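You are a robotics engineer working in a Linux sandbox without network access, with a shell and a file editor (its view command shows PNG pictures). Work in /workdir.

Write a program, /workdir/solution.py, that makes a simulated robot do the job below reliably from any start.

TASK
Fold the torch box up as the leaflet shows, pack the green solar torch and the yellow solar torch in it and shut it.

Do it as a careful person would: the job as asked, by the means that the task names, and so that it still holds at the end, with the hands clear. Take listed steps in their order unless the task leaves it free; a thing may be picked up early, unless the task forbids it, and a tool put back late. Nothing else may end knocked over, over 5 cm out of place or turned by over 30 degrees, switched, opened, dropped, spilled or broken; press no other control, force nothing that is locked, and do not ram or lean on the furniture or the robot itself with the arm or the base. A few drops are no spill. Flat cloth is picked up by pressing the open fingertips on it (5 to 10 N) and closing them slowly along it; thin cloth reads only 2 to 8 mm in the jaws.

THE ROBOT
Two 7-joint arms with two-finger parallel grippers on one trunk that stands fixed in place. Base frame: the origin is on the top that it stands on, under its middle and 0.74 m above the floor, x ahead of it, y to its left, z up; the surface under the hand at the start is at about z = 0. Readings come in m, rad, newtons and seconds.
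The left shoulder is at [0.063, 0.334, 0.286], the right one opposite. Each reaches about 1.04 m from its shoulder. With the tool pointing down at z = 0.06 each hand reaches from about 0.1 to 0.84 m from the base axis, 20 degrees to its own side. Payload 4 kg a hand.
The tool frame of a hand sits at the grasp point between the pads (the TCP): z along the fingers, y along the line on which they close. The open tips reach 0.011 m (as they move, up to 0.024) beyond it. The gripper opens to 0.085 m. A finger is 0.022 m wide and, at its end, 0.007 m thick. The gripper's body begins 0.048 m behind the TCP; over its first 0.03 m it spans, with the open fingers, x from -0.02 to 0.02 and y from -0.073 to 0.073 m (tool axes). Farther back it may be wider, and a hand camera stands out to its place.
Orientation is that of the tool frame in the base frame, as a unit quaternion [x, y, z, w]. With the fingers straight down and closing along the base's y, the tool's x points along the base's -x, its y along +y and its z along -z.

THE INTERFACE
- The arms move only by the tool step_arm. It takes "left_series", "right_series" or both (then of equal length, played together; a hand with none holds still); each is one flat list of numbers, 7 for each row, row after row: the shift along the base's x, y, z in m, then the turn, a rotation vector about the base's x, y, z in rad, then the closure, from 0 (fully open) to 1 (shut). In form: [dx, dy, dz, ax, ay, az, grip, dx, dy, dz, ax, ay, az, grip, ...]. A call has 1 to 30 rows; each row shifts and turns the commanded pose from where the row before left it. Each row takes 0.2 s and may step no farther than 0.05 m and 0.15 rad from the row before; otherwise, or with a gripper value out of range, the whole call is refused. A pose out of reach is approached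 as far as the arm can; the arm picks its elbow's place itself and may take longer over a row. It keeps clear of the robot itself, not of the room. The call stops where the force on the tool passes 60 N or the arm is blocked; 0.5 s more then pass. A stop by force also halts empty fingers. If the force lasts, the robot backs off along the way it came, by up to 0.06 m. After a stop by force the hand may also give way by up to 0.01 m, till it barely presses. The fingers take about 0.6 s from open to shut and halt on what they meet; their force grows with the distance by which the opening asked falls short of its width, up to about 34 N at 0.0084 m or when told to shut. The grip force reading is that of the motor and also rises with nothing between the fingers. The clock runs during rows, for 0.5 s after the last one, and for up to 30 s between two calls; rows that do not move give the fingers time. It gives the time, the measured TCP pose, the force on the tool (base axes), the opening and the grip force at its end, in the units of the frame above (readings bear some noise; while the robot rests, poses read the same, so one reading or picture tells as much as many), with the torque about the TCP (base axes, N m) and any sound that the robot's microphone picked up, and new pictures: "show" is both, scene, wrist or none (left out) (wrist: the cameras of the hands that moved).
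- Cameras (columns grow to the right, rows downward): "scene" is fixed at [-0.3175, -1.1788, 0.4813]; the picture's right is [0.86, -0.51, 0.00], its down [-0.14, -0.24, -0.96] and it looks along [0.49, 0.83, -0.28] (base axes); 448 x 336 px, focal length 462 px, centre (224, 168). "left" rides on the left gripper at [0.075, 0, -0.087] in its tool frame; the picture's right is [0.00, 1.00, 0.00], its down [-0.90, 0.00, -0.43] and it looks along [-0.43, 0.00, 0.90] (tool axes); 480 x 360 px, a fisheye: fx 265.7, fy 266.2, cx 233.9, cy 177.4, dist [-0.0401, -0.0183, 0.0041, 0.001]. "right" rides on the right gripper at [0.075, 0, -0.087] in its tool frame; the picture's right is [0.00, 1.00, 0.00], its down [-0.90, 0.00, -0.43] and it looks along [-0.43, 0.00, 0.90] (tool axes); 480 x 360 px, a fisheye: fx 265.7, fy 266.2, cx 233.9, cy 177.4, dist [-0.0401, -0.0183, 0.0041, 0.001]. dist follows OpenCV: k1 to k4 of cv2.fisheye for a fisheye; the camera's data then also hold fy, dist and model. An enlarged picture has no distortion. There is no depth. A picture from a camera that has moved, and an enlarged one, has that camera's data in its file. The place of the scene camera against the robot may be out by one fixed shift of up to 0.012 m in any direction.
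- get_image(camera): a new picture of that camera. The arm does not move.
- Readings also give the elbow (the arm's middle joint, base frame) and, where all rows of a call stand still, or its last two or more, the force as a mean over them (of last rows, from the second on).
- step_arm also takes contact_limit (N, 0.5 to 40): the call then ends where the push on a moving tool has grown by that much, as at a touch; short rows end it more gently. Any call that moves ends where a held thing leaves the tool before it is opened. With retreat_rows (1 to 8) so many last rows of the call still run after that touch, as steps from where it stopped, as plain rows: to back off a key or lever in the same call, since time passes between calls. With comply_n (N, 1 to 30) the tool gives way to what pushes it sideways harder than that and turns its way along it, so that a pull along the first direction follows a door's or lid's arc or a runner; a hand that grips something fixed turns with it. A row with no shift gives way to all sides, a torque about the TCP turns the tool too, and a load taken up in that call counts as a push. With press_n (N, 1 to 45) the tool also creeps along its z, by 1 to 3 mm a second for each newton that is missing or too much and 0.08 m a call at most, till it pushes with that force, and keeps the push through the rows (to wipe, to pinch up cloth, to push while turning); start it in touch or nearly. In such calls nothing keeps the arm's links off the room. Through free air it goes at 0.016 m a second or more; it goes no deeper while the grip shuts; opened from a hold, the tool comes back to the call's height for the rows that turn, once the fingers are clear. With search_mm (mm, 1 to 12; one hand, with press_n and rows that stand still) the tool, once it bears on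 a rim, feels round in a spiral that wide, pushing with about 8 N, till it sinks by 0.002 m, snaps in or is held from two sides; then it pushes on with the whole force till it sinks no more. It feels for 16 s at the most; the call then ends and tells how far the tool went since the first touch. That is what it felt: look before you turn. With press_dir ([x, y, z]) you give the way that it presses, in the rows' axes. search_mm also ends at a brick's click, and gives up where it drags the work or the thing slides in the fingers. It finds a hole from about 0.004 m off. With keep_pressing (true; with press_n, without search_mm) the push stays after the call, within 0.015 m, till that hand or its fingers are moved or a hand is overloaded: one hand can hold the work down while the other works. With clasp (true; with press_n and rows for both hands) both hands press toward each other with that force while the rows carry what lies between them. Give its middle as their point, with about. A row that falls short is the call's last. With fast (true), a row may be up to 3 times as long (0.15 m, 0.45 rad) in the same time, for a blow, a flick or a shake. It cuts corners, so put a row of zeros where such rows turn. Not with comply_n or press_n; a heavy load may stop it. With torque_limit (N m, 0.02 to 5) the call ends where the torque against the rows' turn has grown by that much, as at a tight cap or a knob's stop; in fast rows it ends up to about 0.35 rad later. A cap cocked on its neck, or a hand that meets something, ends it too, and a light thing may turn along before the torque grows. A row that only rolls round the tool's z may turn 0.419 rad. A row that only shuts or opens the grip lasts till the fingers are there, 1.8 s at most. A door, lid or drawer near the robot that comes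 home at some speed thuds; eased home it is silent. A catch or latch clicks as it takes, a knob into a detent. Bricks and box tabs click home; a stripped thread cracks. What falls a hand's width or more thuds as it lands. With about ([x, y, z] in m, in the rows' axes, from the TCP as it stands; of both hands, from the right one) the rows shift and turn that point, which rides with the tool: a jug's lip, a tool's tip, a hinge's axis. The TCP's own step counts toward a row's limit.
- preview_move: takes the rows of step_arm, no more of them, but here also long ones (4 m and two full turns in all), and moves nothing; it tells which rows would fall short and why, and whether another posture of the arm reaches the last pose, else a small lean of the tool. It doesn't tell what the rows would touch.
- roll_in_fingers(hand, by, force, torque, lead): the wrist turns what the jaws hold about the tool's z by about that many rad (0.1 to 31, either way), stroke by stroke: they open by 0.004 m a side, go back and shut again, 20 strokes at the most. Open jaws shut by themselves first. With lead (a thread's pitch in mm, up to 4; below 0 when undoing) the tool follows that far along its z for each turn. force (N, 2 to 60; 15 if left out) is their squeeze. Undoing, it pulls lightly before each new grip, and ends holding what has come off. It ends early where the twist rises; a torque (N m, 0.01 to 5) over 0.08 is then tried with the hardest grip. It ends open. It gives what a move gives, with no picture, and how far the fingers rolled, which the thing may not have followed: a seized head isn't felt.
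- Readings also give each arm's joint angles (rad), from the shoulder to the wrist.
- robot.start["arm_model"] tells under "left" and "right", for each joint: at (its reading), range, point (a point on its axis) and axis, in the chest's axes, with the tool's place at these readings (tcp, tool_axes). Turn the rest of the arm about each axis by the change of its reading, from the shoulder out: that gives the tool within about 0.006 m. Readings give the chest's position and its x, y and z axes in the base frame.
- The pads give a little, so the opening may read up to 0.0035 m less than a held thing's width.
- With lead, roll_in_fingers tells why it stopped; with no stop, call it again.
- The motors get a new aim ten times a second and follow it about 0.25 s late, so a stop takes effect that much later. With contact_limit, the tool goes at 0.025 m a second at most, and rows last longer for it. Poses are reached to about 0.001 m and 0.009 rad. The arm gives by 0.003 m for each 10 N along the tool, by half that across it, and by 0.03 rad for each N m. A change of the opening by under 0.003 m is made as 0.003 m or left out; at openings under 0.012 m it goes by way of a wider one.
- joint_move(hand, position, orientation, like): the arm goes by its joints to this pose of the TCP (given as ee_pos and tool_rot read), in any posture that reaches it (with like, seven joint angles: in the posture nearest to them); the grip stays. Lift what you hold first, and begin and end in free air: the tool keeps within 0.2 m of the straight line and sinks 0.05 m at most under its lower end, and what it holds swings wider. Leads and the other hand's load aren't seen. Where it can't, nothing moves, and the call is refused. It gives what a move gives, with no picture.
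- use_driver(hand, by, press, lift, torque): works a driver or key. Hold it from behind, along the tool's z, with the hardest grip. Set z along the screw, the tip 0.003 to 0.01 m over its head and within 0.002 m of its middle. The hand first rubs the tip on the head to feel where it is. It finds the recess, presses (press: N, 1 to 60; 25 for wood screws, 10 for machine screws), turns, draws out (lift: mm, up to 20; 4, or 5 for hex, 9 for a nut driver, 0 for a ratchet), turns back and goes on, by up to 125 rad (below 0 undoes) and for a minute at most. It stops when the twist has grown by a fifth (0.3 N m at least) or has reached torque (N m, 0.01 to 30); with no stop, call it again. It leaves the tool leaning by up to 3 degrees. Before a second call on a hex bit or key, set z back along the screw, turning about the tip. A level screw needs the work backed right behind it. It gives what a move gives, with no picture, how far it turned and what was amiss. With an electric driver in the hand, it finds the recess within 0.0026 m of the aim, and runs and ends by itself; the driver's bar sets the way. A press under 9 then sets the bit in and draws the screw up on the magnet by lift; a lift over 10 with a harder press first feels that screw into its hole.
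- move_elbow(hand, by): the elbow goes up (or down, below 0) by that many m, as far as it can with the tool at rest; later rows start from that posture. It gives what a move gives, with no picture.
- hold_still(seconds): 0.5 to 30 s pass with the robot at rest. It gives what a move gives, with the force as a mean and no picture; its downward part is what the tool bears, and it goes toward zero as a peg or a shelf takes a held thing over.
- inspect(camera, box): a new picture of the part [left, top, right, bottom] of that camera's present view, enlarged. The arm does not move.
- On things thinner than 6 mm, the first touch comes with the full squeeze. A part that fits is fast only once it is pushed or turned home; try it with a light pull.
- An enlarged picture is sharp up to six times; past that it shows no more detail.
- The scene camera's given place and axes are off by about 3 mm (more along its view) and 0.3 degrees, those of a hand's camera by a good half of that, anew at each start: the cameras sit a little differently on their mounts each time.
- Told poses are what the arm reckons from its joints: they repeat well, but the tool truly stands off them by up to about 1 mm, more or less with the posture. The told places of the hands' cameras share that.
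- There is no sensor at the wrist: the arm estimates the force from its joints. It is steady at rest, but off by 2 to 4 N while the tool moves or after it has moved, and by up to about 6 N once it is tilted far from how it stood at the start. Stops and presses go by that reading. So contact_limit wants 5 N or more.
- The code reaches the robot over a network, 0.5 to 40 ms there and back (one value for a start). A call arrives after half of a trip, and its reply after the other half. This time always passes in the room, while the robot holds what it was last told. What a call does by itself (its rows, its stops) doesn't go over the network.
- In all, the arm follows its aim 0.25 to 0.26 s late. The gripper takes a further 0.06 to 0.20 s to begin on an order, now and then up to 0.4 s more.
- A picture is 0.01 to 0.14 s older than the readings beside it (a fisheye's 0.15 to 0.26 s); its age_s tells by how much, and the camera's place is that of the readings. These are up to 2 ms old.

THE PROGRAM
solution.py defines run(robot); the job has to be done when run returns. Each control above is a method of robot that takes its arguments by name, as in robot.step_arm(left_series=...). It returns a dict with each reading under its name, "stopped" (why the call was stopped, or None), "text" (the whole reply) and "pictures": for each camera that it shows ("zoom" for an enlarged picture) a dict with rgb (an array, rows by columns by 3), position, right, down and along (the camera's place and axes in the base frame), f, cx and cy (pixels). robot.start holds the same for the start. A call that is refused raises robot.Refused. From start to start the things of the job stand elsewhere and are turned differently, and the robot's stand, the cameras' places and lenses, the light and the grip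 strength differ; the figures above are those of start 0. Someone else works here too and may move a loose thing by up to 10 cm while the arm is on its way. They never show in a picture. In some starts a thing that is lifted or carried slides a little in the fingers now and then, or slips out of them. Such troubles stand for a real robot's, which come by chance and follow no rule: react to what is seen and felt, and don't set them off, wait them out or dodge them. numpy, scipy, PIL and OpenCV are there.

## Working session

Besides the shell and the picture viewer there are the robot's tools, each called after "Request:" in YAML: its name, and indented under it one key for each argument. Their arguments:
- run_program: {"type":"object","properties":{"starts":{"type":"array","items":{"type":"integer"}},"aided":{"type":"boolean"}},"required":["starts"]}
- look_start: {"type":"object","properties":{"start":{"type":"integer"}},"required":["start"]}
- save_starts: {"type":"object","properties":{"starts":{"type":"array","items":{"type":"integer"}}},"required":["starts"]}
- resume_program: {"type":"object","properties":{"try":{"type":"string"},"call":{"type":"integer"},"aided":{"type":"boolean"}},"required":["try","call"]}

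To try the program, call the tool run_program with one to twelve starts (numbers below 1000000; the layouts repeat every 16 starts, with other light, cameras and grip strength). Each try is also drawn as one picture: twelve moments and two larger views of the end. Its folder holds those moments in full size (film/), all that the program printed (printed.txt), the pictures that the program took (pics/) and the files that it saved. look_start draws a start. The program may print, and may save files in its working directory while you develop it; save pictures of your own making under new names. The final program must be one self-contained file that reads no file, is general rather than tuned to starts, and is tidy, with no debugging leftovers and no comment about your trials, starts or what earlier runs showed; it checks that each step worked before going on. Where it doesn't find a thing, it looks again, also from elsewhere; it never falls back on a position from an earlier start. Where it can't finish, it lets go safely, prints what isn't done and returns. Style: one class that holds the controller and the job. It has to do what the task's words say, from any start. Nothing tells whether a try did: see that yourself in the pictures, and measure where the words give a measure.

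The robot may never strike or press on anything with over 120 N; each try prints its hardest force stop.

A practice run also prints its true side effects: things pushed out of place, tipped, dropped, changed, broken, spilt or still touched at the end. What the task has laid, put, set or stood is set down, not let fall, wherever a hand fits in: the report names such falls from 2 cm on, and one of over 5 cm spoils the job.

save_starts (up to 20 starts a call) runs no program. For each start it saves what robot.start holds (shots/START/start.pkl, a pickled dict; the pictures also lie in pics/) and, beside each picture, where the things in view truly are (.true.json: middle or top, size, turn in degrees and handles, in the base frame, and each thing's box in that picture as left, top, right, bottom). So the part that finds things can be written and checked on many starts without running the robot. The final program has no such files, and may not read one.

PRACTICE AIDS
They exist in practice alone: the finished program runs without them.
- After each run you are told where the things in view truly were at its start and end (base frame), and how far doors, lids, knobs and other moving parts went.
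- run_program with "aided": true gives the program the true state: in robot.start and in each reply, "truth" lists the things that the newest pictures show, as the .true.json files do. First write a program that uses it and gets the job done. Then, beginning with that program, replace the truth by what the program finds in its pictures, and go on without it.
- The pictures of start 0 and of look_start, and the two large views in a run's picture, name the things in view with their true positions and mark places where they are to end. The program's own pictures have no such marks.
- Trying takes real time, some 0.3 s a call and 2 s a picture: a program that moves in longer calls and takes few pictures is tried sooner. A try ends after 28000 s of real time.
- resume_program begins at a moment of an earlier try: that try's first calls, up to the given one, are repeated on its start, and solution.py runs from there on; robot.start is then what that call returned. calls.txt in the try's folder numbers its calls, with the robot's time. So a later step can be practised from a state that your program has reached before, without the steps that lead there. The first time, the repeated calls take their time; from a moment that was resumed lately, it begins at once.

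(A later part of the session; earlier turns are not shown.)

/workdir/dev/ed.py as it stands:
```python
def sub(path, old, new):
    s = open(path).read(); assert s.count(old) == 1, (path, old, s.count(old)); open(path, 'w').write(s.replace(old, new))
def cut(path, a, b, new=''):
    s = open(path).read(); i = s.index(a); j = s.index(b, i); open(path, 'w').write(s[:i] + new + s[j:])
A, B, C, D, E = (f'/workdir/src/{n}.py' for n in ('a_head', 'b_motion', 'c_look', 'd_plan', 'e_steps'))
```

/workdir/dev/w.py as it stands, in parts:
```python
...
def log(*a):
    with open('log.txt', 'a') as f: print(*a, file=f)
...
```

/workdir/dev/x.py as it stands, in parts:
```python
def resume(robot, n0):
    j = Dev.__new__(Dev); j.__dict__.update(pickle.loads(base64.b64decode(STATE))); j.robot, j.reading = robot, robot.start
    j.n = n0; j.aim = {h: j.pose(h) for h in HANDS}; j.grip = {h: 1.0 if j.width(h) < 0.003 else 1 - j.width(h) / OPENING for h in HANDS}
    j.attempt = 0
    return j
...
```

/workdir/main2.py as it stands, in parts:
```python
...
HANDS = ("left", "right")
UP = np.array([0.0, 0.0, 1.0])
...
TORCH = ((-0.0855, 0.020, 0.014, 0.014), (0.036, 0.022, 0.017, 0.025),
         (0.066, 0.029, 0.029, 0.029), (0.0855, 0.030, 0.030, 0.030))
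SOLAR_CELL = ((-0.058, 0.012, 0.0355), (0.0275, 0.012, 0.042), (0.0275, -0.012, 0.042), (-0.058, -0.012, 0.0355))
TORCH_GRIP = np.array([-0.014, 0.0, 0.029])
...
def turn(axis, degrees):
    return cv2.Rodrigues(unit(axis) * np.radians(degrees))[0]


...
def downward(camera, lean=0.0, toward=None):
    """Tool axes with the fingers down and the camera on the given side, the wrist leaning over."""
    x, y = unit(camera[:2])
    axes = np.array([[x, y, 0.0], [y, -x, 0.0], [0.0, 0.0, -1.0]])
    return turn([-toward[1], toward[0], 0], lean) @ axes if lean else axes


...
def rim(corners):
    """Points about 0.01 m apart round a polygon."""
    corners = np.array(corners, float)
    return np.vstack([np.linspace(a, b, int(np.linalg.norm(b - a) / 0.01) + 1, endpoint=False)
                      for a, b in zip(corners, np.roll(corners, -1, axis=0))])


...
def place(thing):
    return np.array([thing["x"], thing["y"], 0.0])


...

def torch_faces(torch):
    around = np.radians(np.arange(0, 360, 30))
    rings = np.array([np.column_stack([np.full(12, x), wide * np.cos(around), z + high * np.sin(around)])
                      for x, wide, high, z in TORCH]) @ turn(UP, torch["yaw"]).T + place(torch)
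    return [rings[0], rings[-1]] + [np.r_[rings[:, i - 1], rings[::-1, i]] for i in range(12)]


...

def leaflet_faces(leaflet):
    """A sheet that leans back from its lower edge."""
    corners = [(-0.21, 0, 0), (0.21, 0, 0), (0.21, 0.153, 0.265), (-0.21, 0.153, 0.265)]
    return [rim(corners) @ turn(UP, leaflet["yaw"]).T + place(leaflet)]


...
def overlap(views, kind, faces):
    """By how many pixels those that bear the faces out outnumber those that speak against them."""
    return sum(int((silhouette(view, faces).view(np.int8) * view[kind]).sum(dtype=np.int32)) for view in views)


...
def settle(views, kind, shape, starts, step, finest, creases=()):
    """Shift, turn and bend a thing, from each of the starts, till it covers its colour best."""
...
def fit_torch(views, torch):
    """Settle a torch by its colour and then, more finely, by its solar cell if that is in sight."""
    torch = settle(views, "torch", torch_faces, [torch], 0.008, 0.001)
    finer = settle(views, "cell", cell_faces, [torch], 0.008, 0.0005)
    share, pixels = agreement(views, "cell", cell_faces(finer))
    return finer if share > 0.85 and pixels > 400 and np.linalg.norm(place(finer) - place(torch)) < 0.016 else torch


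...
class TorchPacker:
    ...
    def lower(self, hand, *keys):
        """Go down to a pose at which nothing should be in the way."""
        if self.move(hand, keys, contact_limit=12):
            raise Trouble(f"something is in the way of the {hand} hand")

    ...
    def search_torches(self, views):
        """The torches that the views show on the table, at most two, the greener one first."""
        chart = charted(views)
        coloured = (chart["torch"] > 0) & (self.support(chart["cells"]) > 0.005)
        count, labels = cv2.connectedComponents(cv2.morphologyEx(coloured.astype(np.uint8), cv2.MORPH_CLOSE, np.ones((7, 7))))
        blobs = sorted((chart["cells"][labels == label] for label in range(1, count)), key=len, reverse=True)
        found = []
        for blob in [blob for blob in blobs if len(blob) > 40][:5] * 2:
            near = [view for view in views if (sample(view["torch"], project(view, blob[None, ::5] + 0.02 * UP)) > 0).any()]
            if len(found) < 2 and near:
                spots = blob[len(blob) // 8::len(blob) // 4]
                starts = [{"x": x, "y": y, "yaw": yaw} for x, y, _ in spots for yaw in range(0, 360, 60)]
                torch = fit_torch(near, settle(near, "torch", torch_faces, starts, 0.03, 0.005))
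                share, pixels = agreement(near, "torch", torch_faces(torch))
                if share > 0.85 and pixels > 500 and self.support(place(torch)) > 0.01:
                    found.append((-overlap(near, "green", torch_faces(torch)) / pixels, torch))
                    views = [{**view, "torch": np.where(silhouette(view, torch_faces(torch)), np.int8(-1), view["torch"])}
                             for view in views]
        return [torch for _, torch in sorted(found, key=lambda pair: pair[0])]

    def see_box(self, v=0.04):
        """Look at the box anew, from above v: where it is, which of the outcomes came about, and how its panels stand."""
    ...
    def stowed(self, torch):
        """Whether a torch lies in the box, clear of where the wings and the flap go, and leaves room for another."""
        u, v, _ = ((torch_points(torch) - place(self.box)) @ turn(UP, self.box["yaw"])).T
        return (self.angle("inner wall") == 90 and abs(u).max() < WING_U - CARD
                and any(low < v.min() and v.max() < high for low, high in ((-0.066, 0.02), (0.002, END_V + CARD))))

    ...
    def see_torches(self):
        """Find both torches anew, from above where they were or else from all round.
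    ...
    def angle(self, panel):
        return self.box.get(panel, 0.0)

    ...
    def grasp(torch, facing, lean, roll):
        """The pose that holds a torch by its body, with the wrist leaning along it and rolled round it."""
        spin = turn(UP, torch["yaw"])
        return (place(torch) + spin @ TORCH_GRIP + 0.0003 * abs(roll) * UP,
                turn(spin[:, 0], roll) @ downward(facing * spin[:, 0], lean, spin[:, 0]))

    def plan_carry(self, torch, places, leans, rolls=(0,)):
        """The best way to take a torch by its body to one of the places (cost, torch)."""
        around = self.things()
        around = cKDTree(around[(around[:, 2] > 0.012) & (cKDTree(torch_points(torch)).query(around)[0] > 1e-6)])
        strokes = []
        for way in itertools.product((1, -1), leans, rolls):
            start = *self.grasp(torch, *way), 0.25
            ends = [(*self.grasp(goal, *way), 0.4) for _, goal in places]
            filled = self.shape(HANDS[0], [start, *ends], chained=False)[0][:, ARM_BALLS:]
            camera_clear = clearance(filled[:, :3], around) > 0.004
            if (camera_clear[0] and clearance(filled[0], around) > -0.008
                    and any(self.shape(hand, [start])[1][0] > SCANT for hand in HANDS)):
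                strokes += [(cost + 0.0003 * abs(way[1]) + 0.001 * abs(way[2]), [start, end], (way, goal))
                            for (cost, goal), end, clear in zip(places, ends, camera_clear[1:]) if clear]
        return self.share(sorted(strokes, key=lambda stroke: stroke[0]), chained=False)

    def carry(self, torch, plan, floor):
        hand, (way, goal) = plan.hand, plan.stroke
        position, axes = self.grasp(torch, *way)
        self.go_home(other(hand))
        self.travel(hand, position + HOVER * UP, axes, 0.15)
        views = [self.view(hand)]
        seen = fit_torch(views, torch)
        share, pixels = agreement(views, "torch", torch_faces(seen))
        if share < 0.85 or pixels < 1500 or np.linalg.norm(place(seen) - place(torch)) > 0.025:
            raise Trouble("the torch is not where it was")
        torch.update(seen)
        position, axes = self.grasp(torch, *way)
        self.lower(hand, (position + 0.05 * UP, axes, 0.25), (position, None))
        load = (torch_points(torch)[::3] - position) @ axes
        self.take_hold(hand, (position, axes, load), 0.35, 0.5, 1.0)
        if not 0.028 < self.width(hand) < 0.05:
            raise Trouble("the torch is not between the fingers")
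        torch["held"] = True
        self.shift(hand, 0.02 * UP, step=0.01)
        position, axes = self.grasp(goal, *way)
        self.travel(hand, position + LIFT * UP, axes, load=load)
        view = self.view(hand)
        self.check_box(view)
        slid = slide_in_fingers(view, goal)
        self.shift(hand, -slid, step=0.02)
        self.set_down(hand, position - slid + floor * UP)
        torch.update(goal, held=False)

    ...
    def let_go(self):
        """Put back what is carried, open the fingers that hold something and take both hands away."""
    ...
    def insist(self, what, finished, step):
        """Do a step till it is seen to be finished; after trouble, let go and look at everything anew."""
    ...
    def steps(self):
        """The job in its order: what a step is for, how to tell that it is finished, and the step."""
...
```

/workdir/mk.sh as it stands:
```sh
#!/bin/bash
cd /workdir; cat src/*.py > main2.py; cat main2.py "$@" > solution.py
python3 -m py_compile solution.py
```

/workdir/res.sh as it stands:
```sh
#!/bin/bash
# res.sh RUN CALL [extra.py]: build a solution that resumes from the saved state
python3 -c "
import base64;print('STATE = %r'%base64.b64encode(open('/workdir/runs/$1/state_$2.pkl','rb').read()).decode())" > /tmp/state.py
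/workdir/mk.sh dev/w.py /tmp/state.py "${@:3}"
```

```bash
cd /workdir && for s in 178 179 182 183; do echo == $s; grep -v "twist" runs/089_start$s/log.txt | awk '/FAKE|!!|survey|tries [2-9]|slipped|grasp|torches|stop|thud|see[23]/{print}' | cut -c1-130 | grep -v "not both"; done; python3 - <<'E'
import cv2,glob,numpy as np
P=sorted((p for p in glob.glob('/workdir/runs/089_start179/pics/*.png')), key=lambda s:int(s.split('/')[-1].split('_')[0]))
cv2.imwrite('/tmp/a.png',np.hstack([cv2.imread(p) for p in (P[-19],P[-18],P[-17])]))
E
```

```text
== 178
  !! FAKE survey shift 5
#114 survey (0.217,-0.155,-179.2) err(1.2,1.5,-0.2) tilt 0 table [ 0.012 -0.148  0.   ] torches [array([  0.16 ,  -0.535, 164.2  ]
  #123 grasp right w=42.3 [ 0.172 -0.538  0.029] local err [0.2 0.3 0. ]
  #194 grasp right w=42.0 [0.193 0.187 0.029] local err [-0.5 -0.8  0. ]
  !! FAKE box belief [0.016 0.078] 7
!! While trying to fold the right back ear in: the box is not where it was.
  #351 torches [array([ 0.157, -0.641,  0.4  ]), array([-0. , -0.6, 90.4])] []
304-380 fold the right back ear in: l30 tries 2 t=735
466-513 crease the flap: r30 tries 2 t=1033
  !! FAKE slide-22
  #660 grasp right w=41.7 [ 0.145 -0.64   0.029] local err [1.  0.9 0. ]
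  !! FAKE slip
  #694 grasp right w=42.3 [ 0.    -0.614  0.029] local err [0.4 1.9 0. ]
     slipped at [ 0.001 -0.614  0.05 ]
!! While trying to pack the second torch: the held thing left the tool (faked).
   [702] stop: stopped in row 3 (right hand): the force on the tool changed by as much as was asked; the commanded pose now l
  #729 torches [array([ 0.001, -0.602, 90.   ])] [(np.float64(-0.02127235212113975), np.float64(-0.013798866546153477))]
  !! FAKE slipover
  #741 grasp right w=42.0 [-0.    -0.614  0.029] local err [0.8 1.2 0. ]
   [749] heard: thud
     slipped at [0.232 0.103 0.289]
!! While trying to pack the second torch: the held thing left the tool (faked).
  #777 torches [array([0.246, 0.101, 3.   ])] [(np.float64(-0.02191077638376769), np.float64(-0.5601477203254319))]
  !! FAKE None
  #790 grasp right w=42.3 [0.232 0.1   0.029] local err [ 0.1 -1.9 -2. ]
680-806 pack the second torch:  tries 3 t=1621
!! The box is folded, packed and shut.
== 179
  !! FAKE survey shift 5
#110 survey (0.168,-0.128,4.4) err(0.6,-0.3,-0.6) tilt 0 table [ 0.287 -0.049  0.   ] torches [array([0.232, 0.313, 9.8  ]), array
  #119 grasp right w=42.0 [ 0.231 -0.359  0.029] local err [-0.3  0.5  0. ]
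  #194 grasp left w=42.0 [0.22  0.309 0.029] local err [ 1.  -0.9  0. ]
  !! FAKE box belief [ 0.007 -0.053] -1
!! While trying to roll the front wall into its slots: the box is not where it was.
  #433 torches [array([  0.502,   0.419, 136.2  ]), array([ 0.322, -0.459, -0.6  ])] []
397-477 roll the front wall into its slots: r24 tries 2 t=1008
  !! FAKE box belief [-0.064  0.071] -11
!! While trying to raise the back wall: the box is not where it was.
  #638 torches [array([  0.502,   0.419, 136.   ]), array([ 0.32 , -0.459,  0.   ])] []
598-680 raise the back wall: l19 tries 2 t=1449
  !! FAKE slipover
  #695 grasp left w=42.0 [0.512 0.41  0.029] local err [-0.1 -0.9  0. ]
   [699] heard: thud
     slipped at [ 0.266 -0.146  0.17 ]
!! While trying to pack the first torch: the held thing left the tool (faked).
680-1204 pack the first torch: r22 tries 6 t=2596
!! Not done: the robot could not pack the first torch, and the steps after that are left.
== 182
  !! FAKE survey shift 5
#110 survey (0.193,-0.043,165.6) err(0.1,0.5,-0.4) tilt 0 table [ 0.012 -0.148  0.   ] torches [array([  0.21 ,  -0.566, 165.   ])
  #125 grasp right w=44.5 [0.08  0.206 0.033] local err [1.1 2.1 3.6]
  !! FAKE box belief [-0.047 -0.062] -4
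!! While trying to fold the right front ear in: the box is not where it was.
  #370 torches [array([  0.209,  -0.565, 166.6  ]), array([ 0.139, -0.662, -1.4  ])] []
325-387 fold the right front ear in: r15 tries 2 t=778
  !! FAKE box belief [-0.023 -0.001] 6
  !! FAKE slide-22
  !! FAKE box belief [-0.058 -0.063] -1
!! While trying to pack the first torch: the box is not where it was.
  #621 torches [array([  0.209,  -0.565, 165.   ]), array([ 0.141, -0.662,  0.   ])] []
  !! FAKE slide16
  #631 grasp right w=42.8 [ 0.22  -0.568  0.029] local err [ 2.3 -0.2  0. ]
   [644] stop: stopped in row 3 (right hand): the force on the tool changed by as much as was asked; the commanded pose now l
580-651 pack the first torch: l21 tries 2 t=1354
  !! FAKE slip
  #662 grasp right w=42.0 [ 0.127 -0.662  0.029] local err [1.2 0.4 0. ]
     slipped at [ 0.127 -0.663  0.05 ]
!! While trying to pack the second torch: the held thing left the tool (faked).
   [668] stop: stopped in row 3 (right hand): the force on the tool changed by as much as was asked; the commanded pose now l
  #694 torches [array([ 0.141, -0.661, -0.2  ])] [(np.float64(-0.01852729590962054), np.float64(179.77425171716544))]
  !! FAKE slipover
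  #705 grasp right w=42.4 [ 0.126 -0.661  0.029] local err [-0.1  0.   0. ]
   [711] heard: thud
     slipped at [0.26  0.102 0.29 ]
!! While trying to pack the second torch: the held thing left the tool (faked).
  #737 torches [array([  0.247,   0.109, 178.6  ])] [(np.float64(-0.01783507304878164), np.float64(179.71117961953593))]
  !! FAKE None
  #750 grasp right w=43.6 [0.26  0.109 0.029] local err [ 1.2 -0.7 -2. ]
651-764 pack the second torch:  tries 3 t=1579
!! The box is folded, packed and shut.
== 183
  !! FAKE survey shift 5
#123 survey (0.097,-0.155,-177.4) err(0.4,0.4,-0.4) tilt 0 table [-0.038 -0.202  0.   ] torches [array([  0.188,  -0.619, 152.2  ]
  !! FAKE box belief [-0.007 -0.098] -15
!! While trying to crease the left wing: the box is not where it was.
  #535 torches [array([  0.187,  -0.619, 152.2  ]), array([   0.029,    0.168, -173.8  ])] []
494-564 crease the left wing: r30 tries 2 t=1165
  !! FAKE slide16
  #668 grasp right w=42.8 [ 0.198 -0.624  0.029] local err [ 0.2  0.  -0. ]
  !! FAKE slip
  #693 grasp right w=42.0 [0.045 0.17  0.029] local err [-0.6  0.4  0. ]
     slipped at [0.045 0.17  0.05 ]
!! While trying to pack the second torch: the held thing left the tool (faked).
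   [699] stop: stopped in row 3 (right hand): the force on the tool changed by as much as was asked; the commanded pose now l
  #728 torches [array([   0.032,    0.169, -175.2  ])] [(np.float64(-0.018498731220910704), np.float64(0.59244604499753))]
  !! FAKE slide-22
  #743 grasp right w=41.7 [0.045 0.17  0.029] local err [-0.8 -0.9 -0. ]
687-759 pack the second torch:  tries 2 t=1590
!! The box is folded, packed and shut.
```

View /workdir/runs/089_start179/film.png

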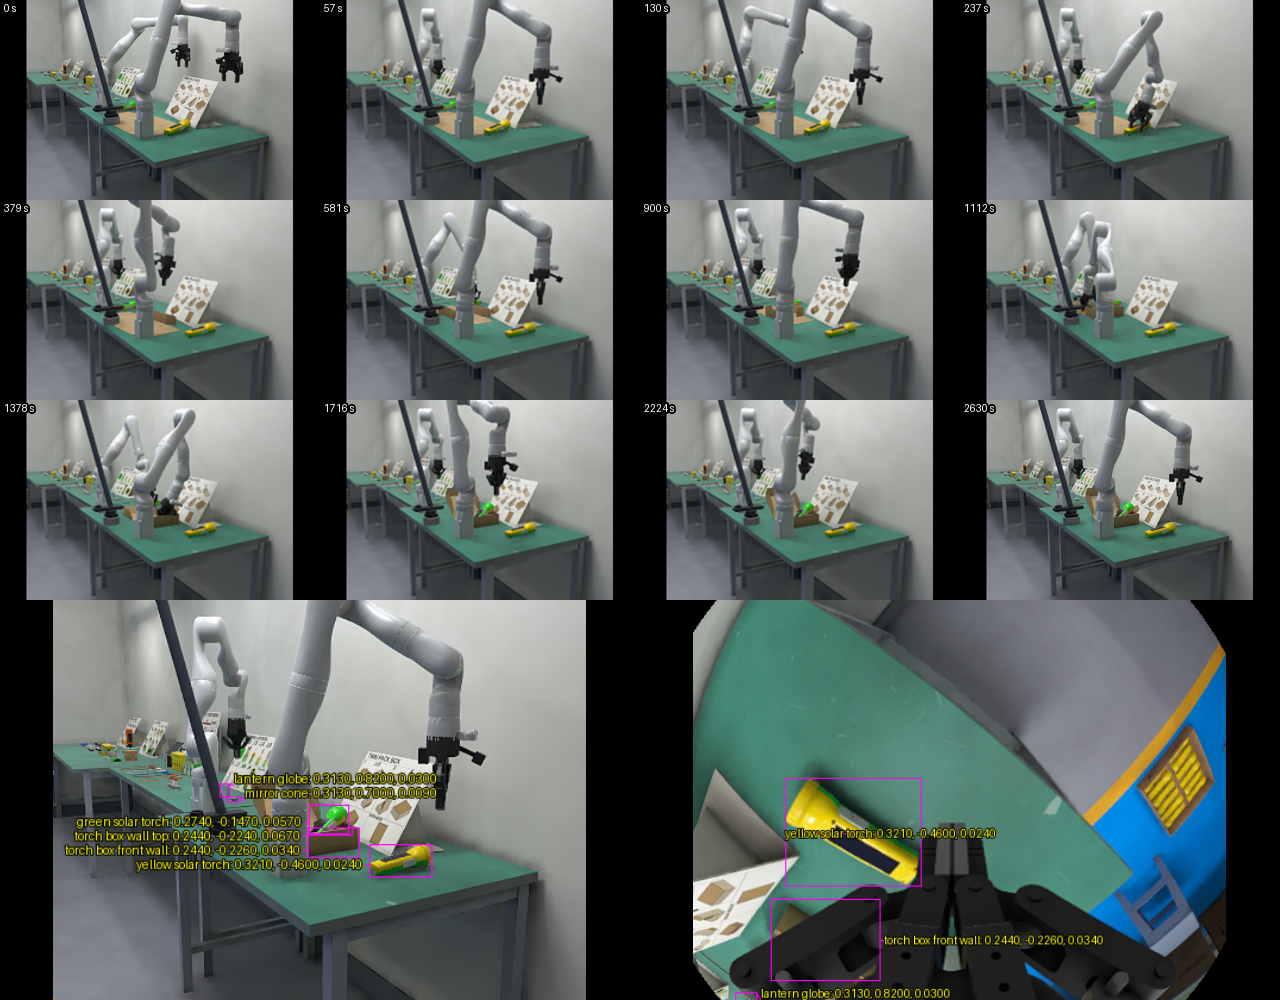

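```bash
cd /workdir && PYTHONPATH=dev python3 - <<'E'
from ed import *
cut(A,'def torch_faces(torch):','def leaflet_faces','''def torch_frame(torch):
    """The turn and shift that take a torch to where it lies; it has a tilt if one of its ends rests on something."""
    tilt = torch.get("tilt", 0.0)
    return turn(UP, torch["yaw"]) @ turn([0, -1, 0], tilt), place(torch) + TORCH[-1][0] * abs(np.sin(np.radians(tilt))) * UP


def torch_faces(torch):
    (axes, origin), around = torch_frame(torch), np.radians(np.arange(0, 360, 30))
    rings = np.array([np.column_stack([np.full(12, x), wide * np.cos(around), z + high * np.sin(around)])
                      for x, wide, high, z in TORCH]) @ axes.T + origin
    return [rings[0], rings[-1]] + [np.r_[rings[:, i - 1], rings[::-1, i]] for i in range(12)]


def cell_faces(torch):
    axes, origin = torch_frame(torch)
    return [rim(SOLAR_CELL) @ axes.T + origin]


''')
sub(C,'''                torch = fit_torch(near, settle(near, "torch", torch_faces, starts, 0.03, 0.005))
''','''                lying = settle(near, "torch", torch_faces, starts, 0.03, 0.003)
                starts = [{**lying, "yaw": lying["yaw"] + flip, "tilt": tilt} for flip in (0, 180) for tilt in (25, -25)]
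                leaning = settle(near, "torch", torch_faces, starts, 0.02, 0.002, ["tilt"])
                better = overlap(near, "torch", torch_faces(leaning)) > 1.1 * overlap(near, "torch", torch_faces(lying))
                torch = fit_torch(near, leaning if better and abs(leaning["tilt"]) > 10 else lying)
''')
sub(C,'''        return (self.angle("inner wall") == 90 and abs(u)''','''        return (self.angle("inner wall") == 90 and not torch.get("tilt") and abs(u)''')
cut(E,'''        spin = turn(UP, torch["yaw"])
        return (place''','''    def plan_carry''','''        axes, origin = torch_frame(torch)
        ahead = np.array([1.0, 0.0, 0.0])
        return origin + axes @ TORCH_GRIP + 0.0003 * abs(roll) * UP, axes @ turn(ahead, roll) @ downward(facing * ahead, lean, ahead)

''')
sub(E,'torch.update(goal, held=False)','torch.update(goal, tilt=0.0, held=False)')
sub(E,'''        self.lower(hand, (position + 0.05 * UP, axes, 0.25), (position, None))''','''        self.lower(hand, (position + 0.05 * UP, axes, 0.25), (position, None))''')
E
grep -n "slipped at" -A3 runs/089_start179/log.txt | cut -c1-200; cat > /tmp/e.py <<'E'
def run(robot):
    j = resume(robot, 699); j.holding = dict.fromkeys(HANDS)
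    try:
        j.let_go(); j.see_box(); j.see_torches(); log(j.torches, j.fresh.get('green solar torch'))
        j.skip_to = 'pack the first torch'
        for s in j.steps(): j.insist(*s)
    except Exception: log(traceback.format_exc())
E
./res.sh 089_start179 680 dev/x.py /tmp/e.py; sed -n 697,703p runs/089_start179/calls.txt
```

```text
53:     slipped at [ 0.266 -0.146  0.17 ]
54-!! While trying to pack the first torch: the held thing left the tool (faked).
55-  #711 see1 (0.243,-0.144,0.4) err(0.3,-0.1,-0.6) tilt 0 lbe=81/86 ag 0.986 st 0.000 F3
56-   [764] twisted right [-0.213, 0.168, -1.257] -> [-0.213, 0.166, -1.257] [ 0.26 -0.08  0.33]
697 1486.7 s step_arm
698 1490.8 s step_arm
699 1492.3 s step_arm
700 1494.0 s step_arm
701 1495.3 s step_arm
702 1500.0 s step_arm
703 1502.0 s step_arm
```

Request:
resume_program:
  try: "089_start179"
  call: 702
  aided: true

```text
start 179: the program ran to its end; ended at 1952 s after 198 calls; force stops 0; side effects: twin green was dropped, not set down; green solar torch was let fall 10 cm into its place; picture: runs/090_start179/film.png
truly, at the start (base frame, m): torch box middle [0.167, -0.128, 0.001], turned 5.0 degrees; green solar torch middle [0.233, 0.312, 0.024], turned -80.0 degrees; torch box inside top [0.167, -0.127, 0.002], turned 5.0 degrees; yellow solar torch middle [0.245, -0.356, 0.024], turned -75.0 degrees; box leaflet middle [0.494, -0.157, 0.133], turned -97.0 degrees; torch box right back ear middle [0.295, -0.008, 0.001], turned to 0.0 degrees (shut 90.0, open 0.0); torch box right side middle [0.304, -0.117, 0.001], turned to -0.0 degrees (shut 90.0, open 0.0); torch box right lid wing middle [0.275, 0.112, 0.001], turned to 0.0 degrees (shut 90.0, open 0.0); torch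 box right front ear middle [0.312, -0.226, 0.001], turned to -0.0 degrees (shut 90.0, open 0.0)
truly, at the end (base frame, m): torch box middle [0.236, -0.161, 0.001], turned -2.0 degrees; green solar torch middle [0.234, -0.181, 0.026], turned -91.0 degrees; torch box inside top [0.236, -0.16, 0.002], turned -2.0 degrees; yellow solar torch middle [0.237, -0.119, 0.026], turned 88.0 degrees; mirror cone middle [0.313, 0.7, 0.009], turned -90.0 degrees; torch box lid middle [0.236, -0.157, 0.066], turned to 91.0 degrees (shut 90.0, open 0.0); torch box wall top middle [0.234, -0.241, 0.067], turned to 80.3 degrees (shut 90.0, open 0.0); torch box right lid wing middle [0.336, -0.164, 0.04], turned to 89.9 degrees (shut 90.0, open 0.0); torch box right back ear middle [0.312, -0.083, 0.034], turned to 89.6 degrees (shut 90.0, open 0.0); torch box back wall middle [0.238, -0.079, 0.034], turned to 89.9 degrees (shut 90.0, open 0.0); torch box right side middle [0.34, -0.164, 0.034], turned to 89.3 degrees (shut 90.0, open 0.0); lantern globe middle [0.313, 0.82, 0.03], turned -90.0 degrees; torch box lid flap middle [0.234, -0.236, 0.036], turned to 89.2 degrees (shut 90.0, open 0.0); torch box inner wall middle [0.234, -0.238, 0.035], turned to 99.0 degrees (shut 90.0, open 0.0); torch box left back ear middle [0.164, -0.079, 0.034], turned to 89.6 degrees (shut 90.0, open 0.0); torch box front wall middle [0.233, -0.243, 0.034], turned to 89.6 degrees (shut 90.0, open 0.0)
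truly, parts that move: torch box right back ear turns from 90 (shut) to 0 (open) degrees: 0 at the start, -59.2 to 149.6 on the way, 89.6 at the end; torch box right side turns from 90 (shut) to 0 (open) degrees: -0 at the start, -0 to 158 on the way, 89.3 at the end; torch box right lid wing turns from 90 (shut) to 0 (open) degrees: 0 at the start, 0 to 156.8 on the way, 89.9 at the end; torch box right front ear turns from 90 (shut) to 0 (open) degrees: -0 at the start, -59.3 to 149.9 on the way, 89.6 at the end; torch box back wall turns from 90 (shut) to 0 (open) degrees: -0 at the start, -0.9 to 90.4 on the way, 89.9 at the end; torch box lid turns from 90 (shut) to 0 (open) degrees: 0 at the start, -0.1 to 91 on the way, 91 at the end; torch box inner wall turns from 90 (shut) to 0 (open) degrees: -0 at the start, -0.2 to 105.6 on the way, 99 at the end; torch box wall top turns from 90 (shut) to 0 (open) degrees: -0 at the start, -0.5 to 100.6 on the way, 80.3 at the end
While trying to pack the first torch: the box is not where it was.
```

```bash
cd /workdir && grep -v twist runs/090_start179/log.txt | cut -c1-420
```

```text
  #709 see1 (0.243,-0.144,0.5) err(0.4,-0.2,-0.5) tilt 0 bw=30/None lbe=81/86 ag 0.991 st 0.000 F3
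  #725 torches [array([ 0.279, -0.145, 12.4  ]), array([ 0.323, -0.458,  0.6  ])] []
[{'x': np.float64(0.27936266633371803), 'y': np.float64(-0.14501903162364996), 'yaw': np.float64(12.400000000000006), 'tilt': 25}, {'x': np.float64(0.32263504356639633), 'y': np.float64(-0.45811355110097135), 'yaw': np.float64(0.5999999999999943)}] {'name': 'green solar torch', 'centre': [0.274, -0.147, 0.057], 'size': [0.06, 0.06, 0.171], 'yaw': -78.0, 'tilt': 60, 'foot_top_z': [-0.012, 0.126]}
  #738 grasp left w=42.3 [ 0.259 -0.15   0.057] local err [-1.5 -0.5 -5.5]
!! While trying to pack the first torch: the box is not where it was.
  #764 see1 (0.236,-0.158,-1.4) err(0.3,-0.3,-0.4) tilt 0 bw=24/26 ag 0.980 st 0.000 F5
  #779 torches [array([ 0.285, -0.142, 14.6  ]), array([ 0.319, -0.46 ,  1.5  ])] []
  #793 grasp left w=42.3 [ 0.261 -0.15   0.06 ] local err [ 0.9 -1.5 -4. ]
   [803] stop: stopped in row 3 (left hand): the force on the tool changed by as much as was asked; the commanded pose now li
  #812 see1 (0.236,-0.160,-1.5) err(0.1,-1.7,-0.5) tilt 0 ls=89/None ag 0.989 st 0.000 F4
  #821 grasp left w=42.3 [0.468 0.172 0.029] local err [2.7 1.7 0. ]
  #838 see1 (0.236,-0.162,-1.5) err(-0.0,-1.2,-0.5) tilt 0 ag 0.971 st 0.000 F4
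725-838 pack the first torch: r30 tries 2 t=1815
  #850 grasp right w=42.0 [ 0.307 -0.46   0.029] local err [1.  0.1 0. ]
  #866 see1 (0.236,-0.161,-1.4) err(0.1,0.1,-0.4) tilt 0 ag 0.956 st 0.000 F4
838-866 pack the second torch:  tries 1 t=1864
  #897 see1 (0.236,-0.162,-1.5) err(-0.2,-1.4,0.5) tilt 0 bw=88/90 lid=92/91 flap=88/89 rbe=86/90 lbe=81/90 ag 0.962 st 0.000 F4
866-897 shut the lid: r30 tries 1 t=1952
```

```bash
cd /workdir; cp -r src dev/src_v6; ./mk.sh dev/w.py
```

```text
(no output)
```

Request:
run_program:
  starts: [184,200,188,189,190,199]

```text
start 184: the program ran to its end; ended at 2156 s after 950 calls; force stops 0; side effects: none; picture: runs/091_start184/film.png
truly, at the start (base frame, m): torch box middle [0.0, 0.175, 0.001], turned 172.0 degrees; green solar torch middle [0.046, -0.219, 0.024], turned 100.0 degrees; torch box inside top [0.0, 0.174, 0.002], turned 172.0 degrees; yellow solar torch middle [0.043, 0.488, 0.024], turned 50.0 degrees; torch box left side middle [0.135, 0.156, 0.001], turned to 0.0 degrees (shut 90.0, open 0.0); torch box left back ear middle [0.12, 0.048, 0.001], turned to 0.0 degrees (shut 90.0, open 0.0)
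truly, at the end (base frame, m): solar lid middle [-0.033, -0.65, 0.005], turned 90.0 degrees; torch box right side middle [0.137, -0.246, 0.034], turned to 90.0 degrees (shut 90.0, open 0.0)
truly, parts that move: torch box left side turns from 90 (shut) to 0 (open) degrees: 0 at the start, 0 to 157.6 on the way, 90.1 at the end; torch box left back ear turns from 90 (shut) to 0 (open) degrees: 0 at the start, -57.6 to 153.1 on the way, 89.5 at the end; torch box left front ear turns from 90 (shut) to 0 (open) degrees: -0 at the start, -57.7 to 153.4 on the way, 89.6 at the end; torch box inner wall turns from 90 (shut) to 0 (open) degrees: -0 at the start, -0.2 to 105.8 on the way, 92 at the end; torch box wall top turns from 90 (shut) to 0 (open) degrees: -0 at the start, -0.4 to 102.4 on the way, 87.4 at the end; torch box front wall turns from 90 (shut) to 0 (open) degrees: -0 at the start, -0.6 to 90.4 on the way, 89.6 at the end; torch box left lid wing turns from 90 (shut) to 0 (open) degrees: 0 at the start, 0 to 155.9 on the way, 90.4 at the end; torch box back wall turns from 90 (shut) to 0 (open) degrees: -0 at the start, -2 to 90.4 on the way, 88.2 at the end
While trying to raise the back wall: the left hand was short of its aim.
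The box is folded, packed and shut.

start 200: the program ran to its end; ended at 2186 s after 990 calls; force stops 0; side effects: none; picture: runs/091_start200/film.png
truly, at the start (base frame, m): torch box middle [0.0, 0.175, 0.001], turned 172.0 degrees; green solar torch middle [0.046, -0.219, 0.024], turned 100.0 degrees; torch box inside top [0.0, 0.174, 0.002], turned 172.0 degrees; yellow solar torch middle [0.043, 0.488, 0.024], turned 50.0 degrees; torch box left back ear middle [0.12, 0.048, 0.001], turned to 0.0 degrees (shut 90.0, open 0.0); torch box left side middle [0.135, 0.156, 0.001], turned to 0.0 degrees (shut 90.0, open 0.0); torch box left lid wing middle [0.092, -0.071, 0.001], turned to 0.0 degrees (shut 90.0, open 0.0); torch box left front ear middle [0.15, 0.264, 0.001], turned to -0.0 degrees (shut 90.0, open 0.0)
truly, at the end (base frame, m): solar lid middle [-0.033, -0.65, 0.005], turned 90.0 degrees
truly, parts that move: torch box left back ear turns from 90 (shut) to 0 (open) degrees: 0 at the start, -60 to 152.2 on the way, 89.5 at the end; torch box left side turns from 90 (shut) to 0 (open) degrees: 0 at the start, 0 to 158.2 on the way, 90.1 at the end; torch box left lid wing turns from 90 (shut) to 0 (open) degrees: 0 at the start, 0 to 156.7 on the way, 89.8 at the end; torch box left front ear turns from 90 (shut) to 0 (open) degrees: -0 at the start, -60 to 153.1 on the way, 89.6 at the end; torch box inner wall turns from 90 (shut) to 0 (open) degrees: -0 at the start, -0.3 to 106 on the way, 91.7 at the end; torch box wall top turns from 90 (shut) to 0 (open) degrees: -0 at the start, -0.1 to 102.2 on the way, 87.7 at the end; torch box front wall turns from 90 (shut) to 0 (open) degrees: -0 at the start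, -0.9 to 90.4 on the way, 89.6 at the end; torch box back wall turns from 90 (shut) to 0 (open) degrees: -0 at the start, -1.8 to 90.4 on the way, 88.2 at the end
While trying to fold the right front ear in: the right hand was short of its aim.
While trying to raise the back wall: the left hand was short of its aim.
The box is folded, packed and shut.

start 188: the program ran to its end; ended at 1387 s after 635 calls; force stops 0; side effects: none; picture: runs/091_start188/film.png
truly, at the start (base frame, m): torch box middle [0.244, -0.089, 0.001], turned 166.0 degrees; green solar torch middle [0.254, -0.553, 0.024], turned 120.0 degrees; torch box inside top [0.244, -0.091, 0.002], turned 166.0 degrees; yellow solar torch middle [0.245, 0.199, 0.024], turned 86.0 degrees; torch box left front ear middle [0.403, -0.016, 0.001], turned to -0.0 degrees (shut 90.0, open 0.0); solar lid middle [0.167, -0.95, 0.005], turned 90.0 degrees; torch box left side middle [0.377, -0.122, 0.001], turned to -0.0 degrees (shut 90.0, open 0.0); mirror cone middle [0.037, -0.95, 0.009], turned 90.0 degrees; torch box left back ear middle [0.351, -0.228, 0.001], turned to 0.0 degrees (shut 90.0, open 0.0); torch box front wall middle [0.272, 0.023, 0.001], turned to -0.0 degrees (shut 90.0, open 0.0); torch box wall top middle [0.28, 0.057, 0.001], turned to -0.0 degrees (shut 90.0, open 0.0); torch box inner wall middle [0.288, 0.091, 0.001], turned to -0.0 degrees (shut 90.0, open 0.0); lantern globe middle [0.037, -1.07, 0.03], turned 90.0 degrees
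truly, at the end (base frame, m): solar lid middle [0.167, -0.95, 0.005], turned 90.0 degrees; torch box wall top middle [0.244, 0.231, 0.067], turned to 85.2 degrees (shut 90.0, open 0.0); torch box inner wall middle [0.244, 0.228, 0.035], turned to 94.2 degrees (shut 90.0, open 0.0)
truly, parts that move: torch box left front ear turns from 90 (shut) to 0 (open) degrees: -0 at the start, -60.3 to 150.8 on the way, 89.6 at the end; torch box left side turns from 90 (shut) to 0 (open) degrees: -0 at the start, -0 to 158.3 on the way, 90.1 at the end; torch box left back ear turns from 90 (shut) to 0 (open) degrees: 0 at the start, -60.2 to 151 on the way, 89.6 at the end; torch box front wall turns from 90 (shut) to 0 (open) degrees: -0 at the start, -0.8 to 90.4 on the way, 89.6 at the end; torch box wall top turns from 90 (shut) to 0 (open) degrees: -0 at the start, -0 to 101.4 on the way, 85.2 at the end; torch box inner wall turns from 90 (shut) to 0 (open) degrees: -0 at the start, -0.2 to 107.1 on the way, 94.2 at the end; torch box lid flap turns from 90 (shut) to 0 (open) degrees: -0 at the start, -0 to 99.6 on the way, 89.2 at the end; torch box left lid wing turns from 90 (shut) to 0 (open) degrees: 0 at the start, 0 to 157.2 on the way, 90.4 at the end
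The box is folded, packed and shut.

start 189: the program ran to its end; ended at 1402 s after 617 calls; force stops 0; side effects: none; picture: runs/091_start189/film.png
truly, at the start (base frame, m): torch box middle [0.256, -0.193, 0.001], turned 161.0 degrees; green solar torch middle [0.195, -0.542, 0.024], turned 100.0 degrees; torch box inside top [0.255, -0.194, 0.002], turned 161.0 degrees; yellow solar torch middle [0.175, 0.198, 0.024], turned 79.0 degrees; torch box inner wall middle [0.316, -0.018, 0.001], turned to -0.0 degrees (shut 90.0, open 0.0); torch box wall top middle [0.305, -0.051, 0.001], turned to -0.0 degrees (shut 90.0, open 0.0); torch box front wall middle [0.293, -0.084, 0.001], turned to -0.0 degrees (shut 90.0, open 0.0); torch box left front ear middle [0.42, -0.134, 0.001], turned to -0.0 degrees (shut 90.0, open 0.0); solar lid middle [0.167, -0.95, 0.005], turned 90.0 degrees; torch box right front ear middle [0.163, -0.045, 0.001], turned to -0.0 degrees (shut 90.0, open 0.0); torch box left side middle [0.385, -0.238, 0.001], turned to -0.0 degrees (shut 90.0, open 0.0); mirror cone middle [0.037, -0.95, 0.009], turned 90.0 degrees; torch box right side middle [0.127, -0.148, 0.001], turned to -0.0 degrees (shut 90.0, open 0.0); torch box lid flap middle [0.147, -0.509, 0.001], turned to -0.0 degrees (shut 90.0, open 0.0); lantern globe middle [0.037, -1.07, 0.03], turned 90.0 degrees; torch box back wall middle [0.218, -0.302, 0.001], turned to -0.0 degrees (shut 90.0, open 0.0)
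truly, at the end (base frame, m): solar lid middle [0.167, -0.95, 0.005], turned 90.0 degrees; torch box wall top middle [0.229, 0.225, 0.067], turned to 86.2 degrees (shut 90.0, open 0.0); torch box inner wall middle [0.229, 0.222, 0.035], turned to 93.2 degrees (shut 90.0, open 0.0)
truly, parts that move: torch box inner wall turns from 90 (shut) to 0 (open) degrees: -0 at the start, -0.1 to 105.8 on the way, 93.2 at the end; torch box wall top turns from 90 (shut) to 0 (open) degrees: -0 at the start, -0.4 to 100.9 on the way, 86.2 at the end; torch box front wall turns from 90 (shut) to 0 (open) degrees: -0 at the start, -0 to 90.4 on the way, 89.6 at the end; torch box left front ear turns from 90 (shut) to 0 (open) degrees: -0 at the start, -58.7 to 150 on the way, 89.6 at the end; torch box right front ear turns from 90 (shut) to 0 (open) degrees: -0 at the start, -61.2 to 150.3 on the way, 89.6 at the end; torch box left side turns from 90 (shut) to 0 (open) degrees: -0 at the start, -0 to 157.8 on the way, 89.5 at the end; torch box right side turns from 90 (shut) to 0 (open) degrees: -0 at the start, -0 to 158.5 on the way, 89.3 at the end; torch box lid flap turns from 90 (shut) to 0 (open) degrees: -0 at the start, -0 to 98.1 on the way, 88.3 at the end
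The box is folded, packed and shut.

start 190: the program ran to its end; ended at 27 s after 12 calls; force stops 0; side effects: none; picture: runs/091_start190/film.png
truly, at the start (base frame, m): torch box middle [0.096, -0.156, 0.001], turned 0.0 degrees; green solar torch middle [0.235, 0.358, 0.024], turned -76.0 degrees; torch box inside top [0.096, -0.155, 0.002], turned 0.0 degrees; yellow solar torch middle [0.267, -0.432, 0.024], turned -123.0 degrees; box leaflet middle [0.475, -0.033, 0.133], turned -98.0 degrees; torch box right back ear middle [0.233, -0.048, 0.001], turned to 0.0 degrees (shut 90.0, open 0.0); torch box right front ear middle [0.232, -0.266, 0.001], turned to -0.0 degrees (shut 90.0, open 0.0)
truly, at the end (base frame, m): torch box middle [0.096, -0.156, 0.001], turned 0.0 degrees; green solar torch middle [0.235, 0.358, 0.024], turned -76.0 degrees; yellow solar torch middle [0.267, -0.432, 0.024], turned -123.0 degrees; mirror cone middle [0.313, 0.7, 0.009], turned -90.0 degrees; solar lid middle [0.183, 0.7, 0.005], turned -90.0 degrees; lantern globe middle [0.313, 0.82, 0.03], turned -90.0 degrees; lantern foot middle [0.263, 0.96, 0.02], turned -90.0 degrees; torch box inner wall middle [0.096, -0.342, 0.001], turned to -0.0 degrees (shut 90.0, open 0.0); torch box right front ear middle [0.232, -0.266, 0.001], turned to -0.0 degrees (shut 90.0, open 0.0)
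truly, parts that move: torch box right back ear turns from 90 (shut) to 0 (open) degrees: 0 at the start, 0 to 0 on the way, 0 at the end; torch box right front ear turns from 90 (shut) to 0 (open) degrees: -0 at the start, -0 to -0 on the way, -0 at the end; torch box right lid wing turns from 90 (shut) to 0 (open) degrees: 0 at the start, 0 to 0 on the way, 0 at the end; torch box inner wall turns from 90 (shut) to 0 (open) degrees: -0 at the start, -0 to -0 on the way, -0 at the end; torch box wall top turns from 90 (shut) to 0 (open) degrees: -0 at the start, -0 to -0 on the way, -0 at the end
Not done: the left hand was short of its aim, and the steps after that are left.

start 199: the program ran to its end; ended at 1401 s after 630 calls; force stops 0; side effects: none; picture: runs/091_start199/film.png
truly, at the start (base frame, m): torch box middle [0.097, -0.155, 0.001], turned -177.0 degrees; green solar torch middle [0.186, -0.618, 0.024], turned 62.0 degrees; torch box inside top [0.097, -0.156, 0.002], turned -177.0 degrees; yellow solar torch middle [0.03, 0.169, 0.024], turned 95.0 degrees; torch box lid flap middle [0.113, -0.488, 0.001], turned to -0.0 degrees (shut 90.0, open 0.0); solar lid middle [0.067, -0.95, 0.005], turned 90.0 degrees; mirror cone middle [-0.063, -0.95, 0.009], turned 90.0 degrees; torch box right lid wing middle [-0.018, -0.391, 0.001], turned to 0.0 degrees (shut 90.0, open 0.0); torch box lid middle [0.108, -0.381, 0.001], turned to 0.0 degrees (shut 90.0, open 0.0)
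truly, at the end (base frame, m): torch box wall top middle [0.247, 0.23, 0.067], turned to 86.8 degrees (shut 90.0, open 0.0); torch box front wall middle [0.247, 0.233, 0.034], turned to 89.6 degrees (shut 90.0, open 0.0); torch box lid flap middle [0.247, 0.224, 0.036], turned to 87.6 degrees (shut 90.0, open 0.0)
truly, parts that move: torch box lid flap turns from 90 (shut) to 0 (open) degrees: -0 at the start, -0 to 97.6 on the way, 87.6 at the end; torch box right lid wing turns from 90 (shut) to 0 (open) degrees: 0 at the start, 0 to 158.2 on the way, 92.8 at the end; torch box lid turns from 90 (shut) to 0 (open) degrees: 0 at the start, -1.4 to 92.4 on the way, 92.4 at the end; torch box left lid wing turns from 90 (shut) to 0 (open) degrees: 0 at the start, -0.2 to 157.3 on the way, 90.1 at the end; torch box left front ear turns from 90 (shut) to 0 (open) degrees: -0 at the start, -60.7 to 153.8 on the way, 89.6 at the end; torch box left side turns from 90 (shut) to 0 (open) degrees: 0 at the start, 0 to 158.4 on the way, 90.1 at the end; torch box left back ear turns from 90 (shut) to 0 (open) degrees: 0 at the start, -60.6 to 152.8 on the way, 89.5 at the end; torch box inner wall turns from 90 (shut) to 0 (open) degrees: -0 at the start, -1.4 to 106.9 on the way, 92.5 at the end
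The box is folded, packed and shut.
```

```bash
cd /workdir; ls; ls runs | tail -20; cat lg.sh; cat runs/091_start190/log.txt; cat runs/091_start190/printed.txt; cat runs/091_start190/calls.txt
```

```text
__pycache__
a.png
b.png
dev
dump.py
gripview.py
lg.sh
m_scene.png
main.py
main2.py
mk.sh
mont.py
montage.py
ortho.py
pics
res.sh
runs
shots
solution.py
src
start0
topdown.py
tv.py
084_start171
084_start173
084_start174
085_start168
086_start168
087_start168
088_start175
088_start176
088_start177
089_start178
089_start179
089_start182
089_start183
090_start179
091_start184
091_start188
091_start189
091_start190
091_start199
091_start200
#!/bin/bash
# lg.sh PREFIX: condensed logs (steps that needed retries, troubles, stops, the end)
for d in /workdir/runs/$1*; do echo "== $(basename $d)"; python3 - $d/log.txt <<'PY'
import sys,re
L=open(sys.argv[1]).read().split('\n'); buf=[]; short=[]
for l in L:
    m=re.match(r'(\d+)-(\d+) (.*): (\S*) ?tries (\d+) t=(\d+)',l)
    if l.startswith('#') and 'survey' in l: print(l[:200]); continue
    if not m: buf.append(l); continue
    F=max([int(x) for b in buf for x in re.findall(r' F(\d+)',b)]+[0])
    err=max([max(abs(float(x)) for x in e) for b in buf for e in re.findall(r'err\((\S+?),(\S+?),(\S+?)\)',b)]+[0])
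    odd=int(m[5])>1 or F>32 or err>4 or any('!!' in b or 'thud' in b or 'passed' in b or 'see2' in b or 'see3' in b for b in buf) or 'shut' in m[3]
    if odd:
        if short: print('  ok:',' '.join(short)); short=[]
        for b in buf: print(b[:170])
        print(l)
    else: short.append('%s:%s/F%d'%(m[1],m[4],F))
    buf=[]
if short: print('  ok:',' '.join(short))
for b in buf:
    if b: print(b[:170])
PY
done
   [3] left hand out of reach, approached as far as the arm can: row 3 (row 3: joint 6 at its end (1 is at the shoulder); short by 0.005 m and 0.0 rad) [('left', array([ 0.582, -0.022,  0.355]), [0.581, 0.998, -0.243, 0.082, 0.229, 2.061, 2.536]), ('right', array([ 0.304, -0.621,  0.32 ]), [-0.733, 0.175, 0.169, 1.625, -0.028, 1.347, 0.031])]
!! Not done: the left hand was short of its aim, and the steps after that are left.
Not done: the left hand was short of its aim, and the steps after that are left.
1 0.9 s step_arm
2 9.1 s joint_move
3 10.3 s step_arm
4 11.4 s step_arm
5 16.4 s step_arm
6 19.7 s step_arm
7 20.6 s move_elbow
8 21.7 s step_arm
9 22.9 s move_elbow
10 23.8 s move_elbow
11 25.4 s joint_move
12 27.0 s step_arm
```

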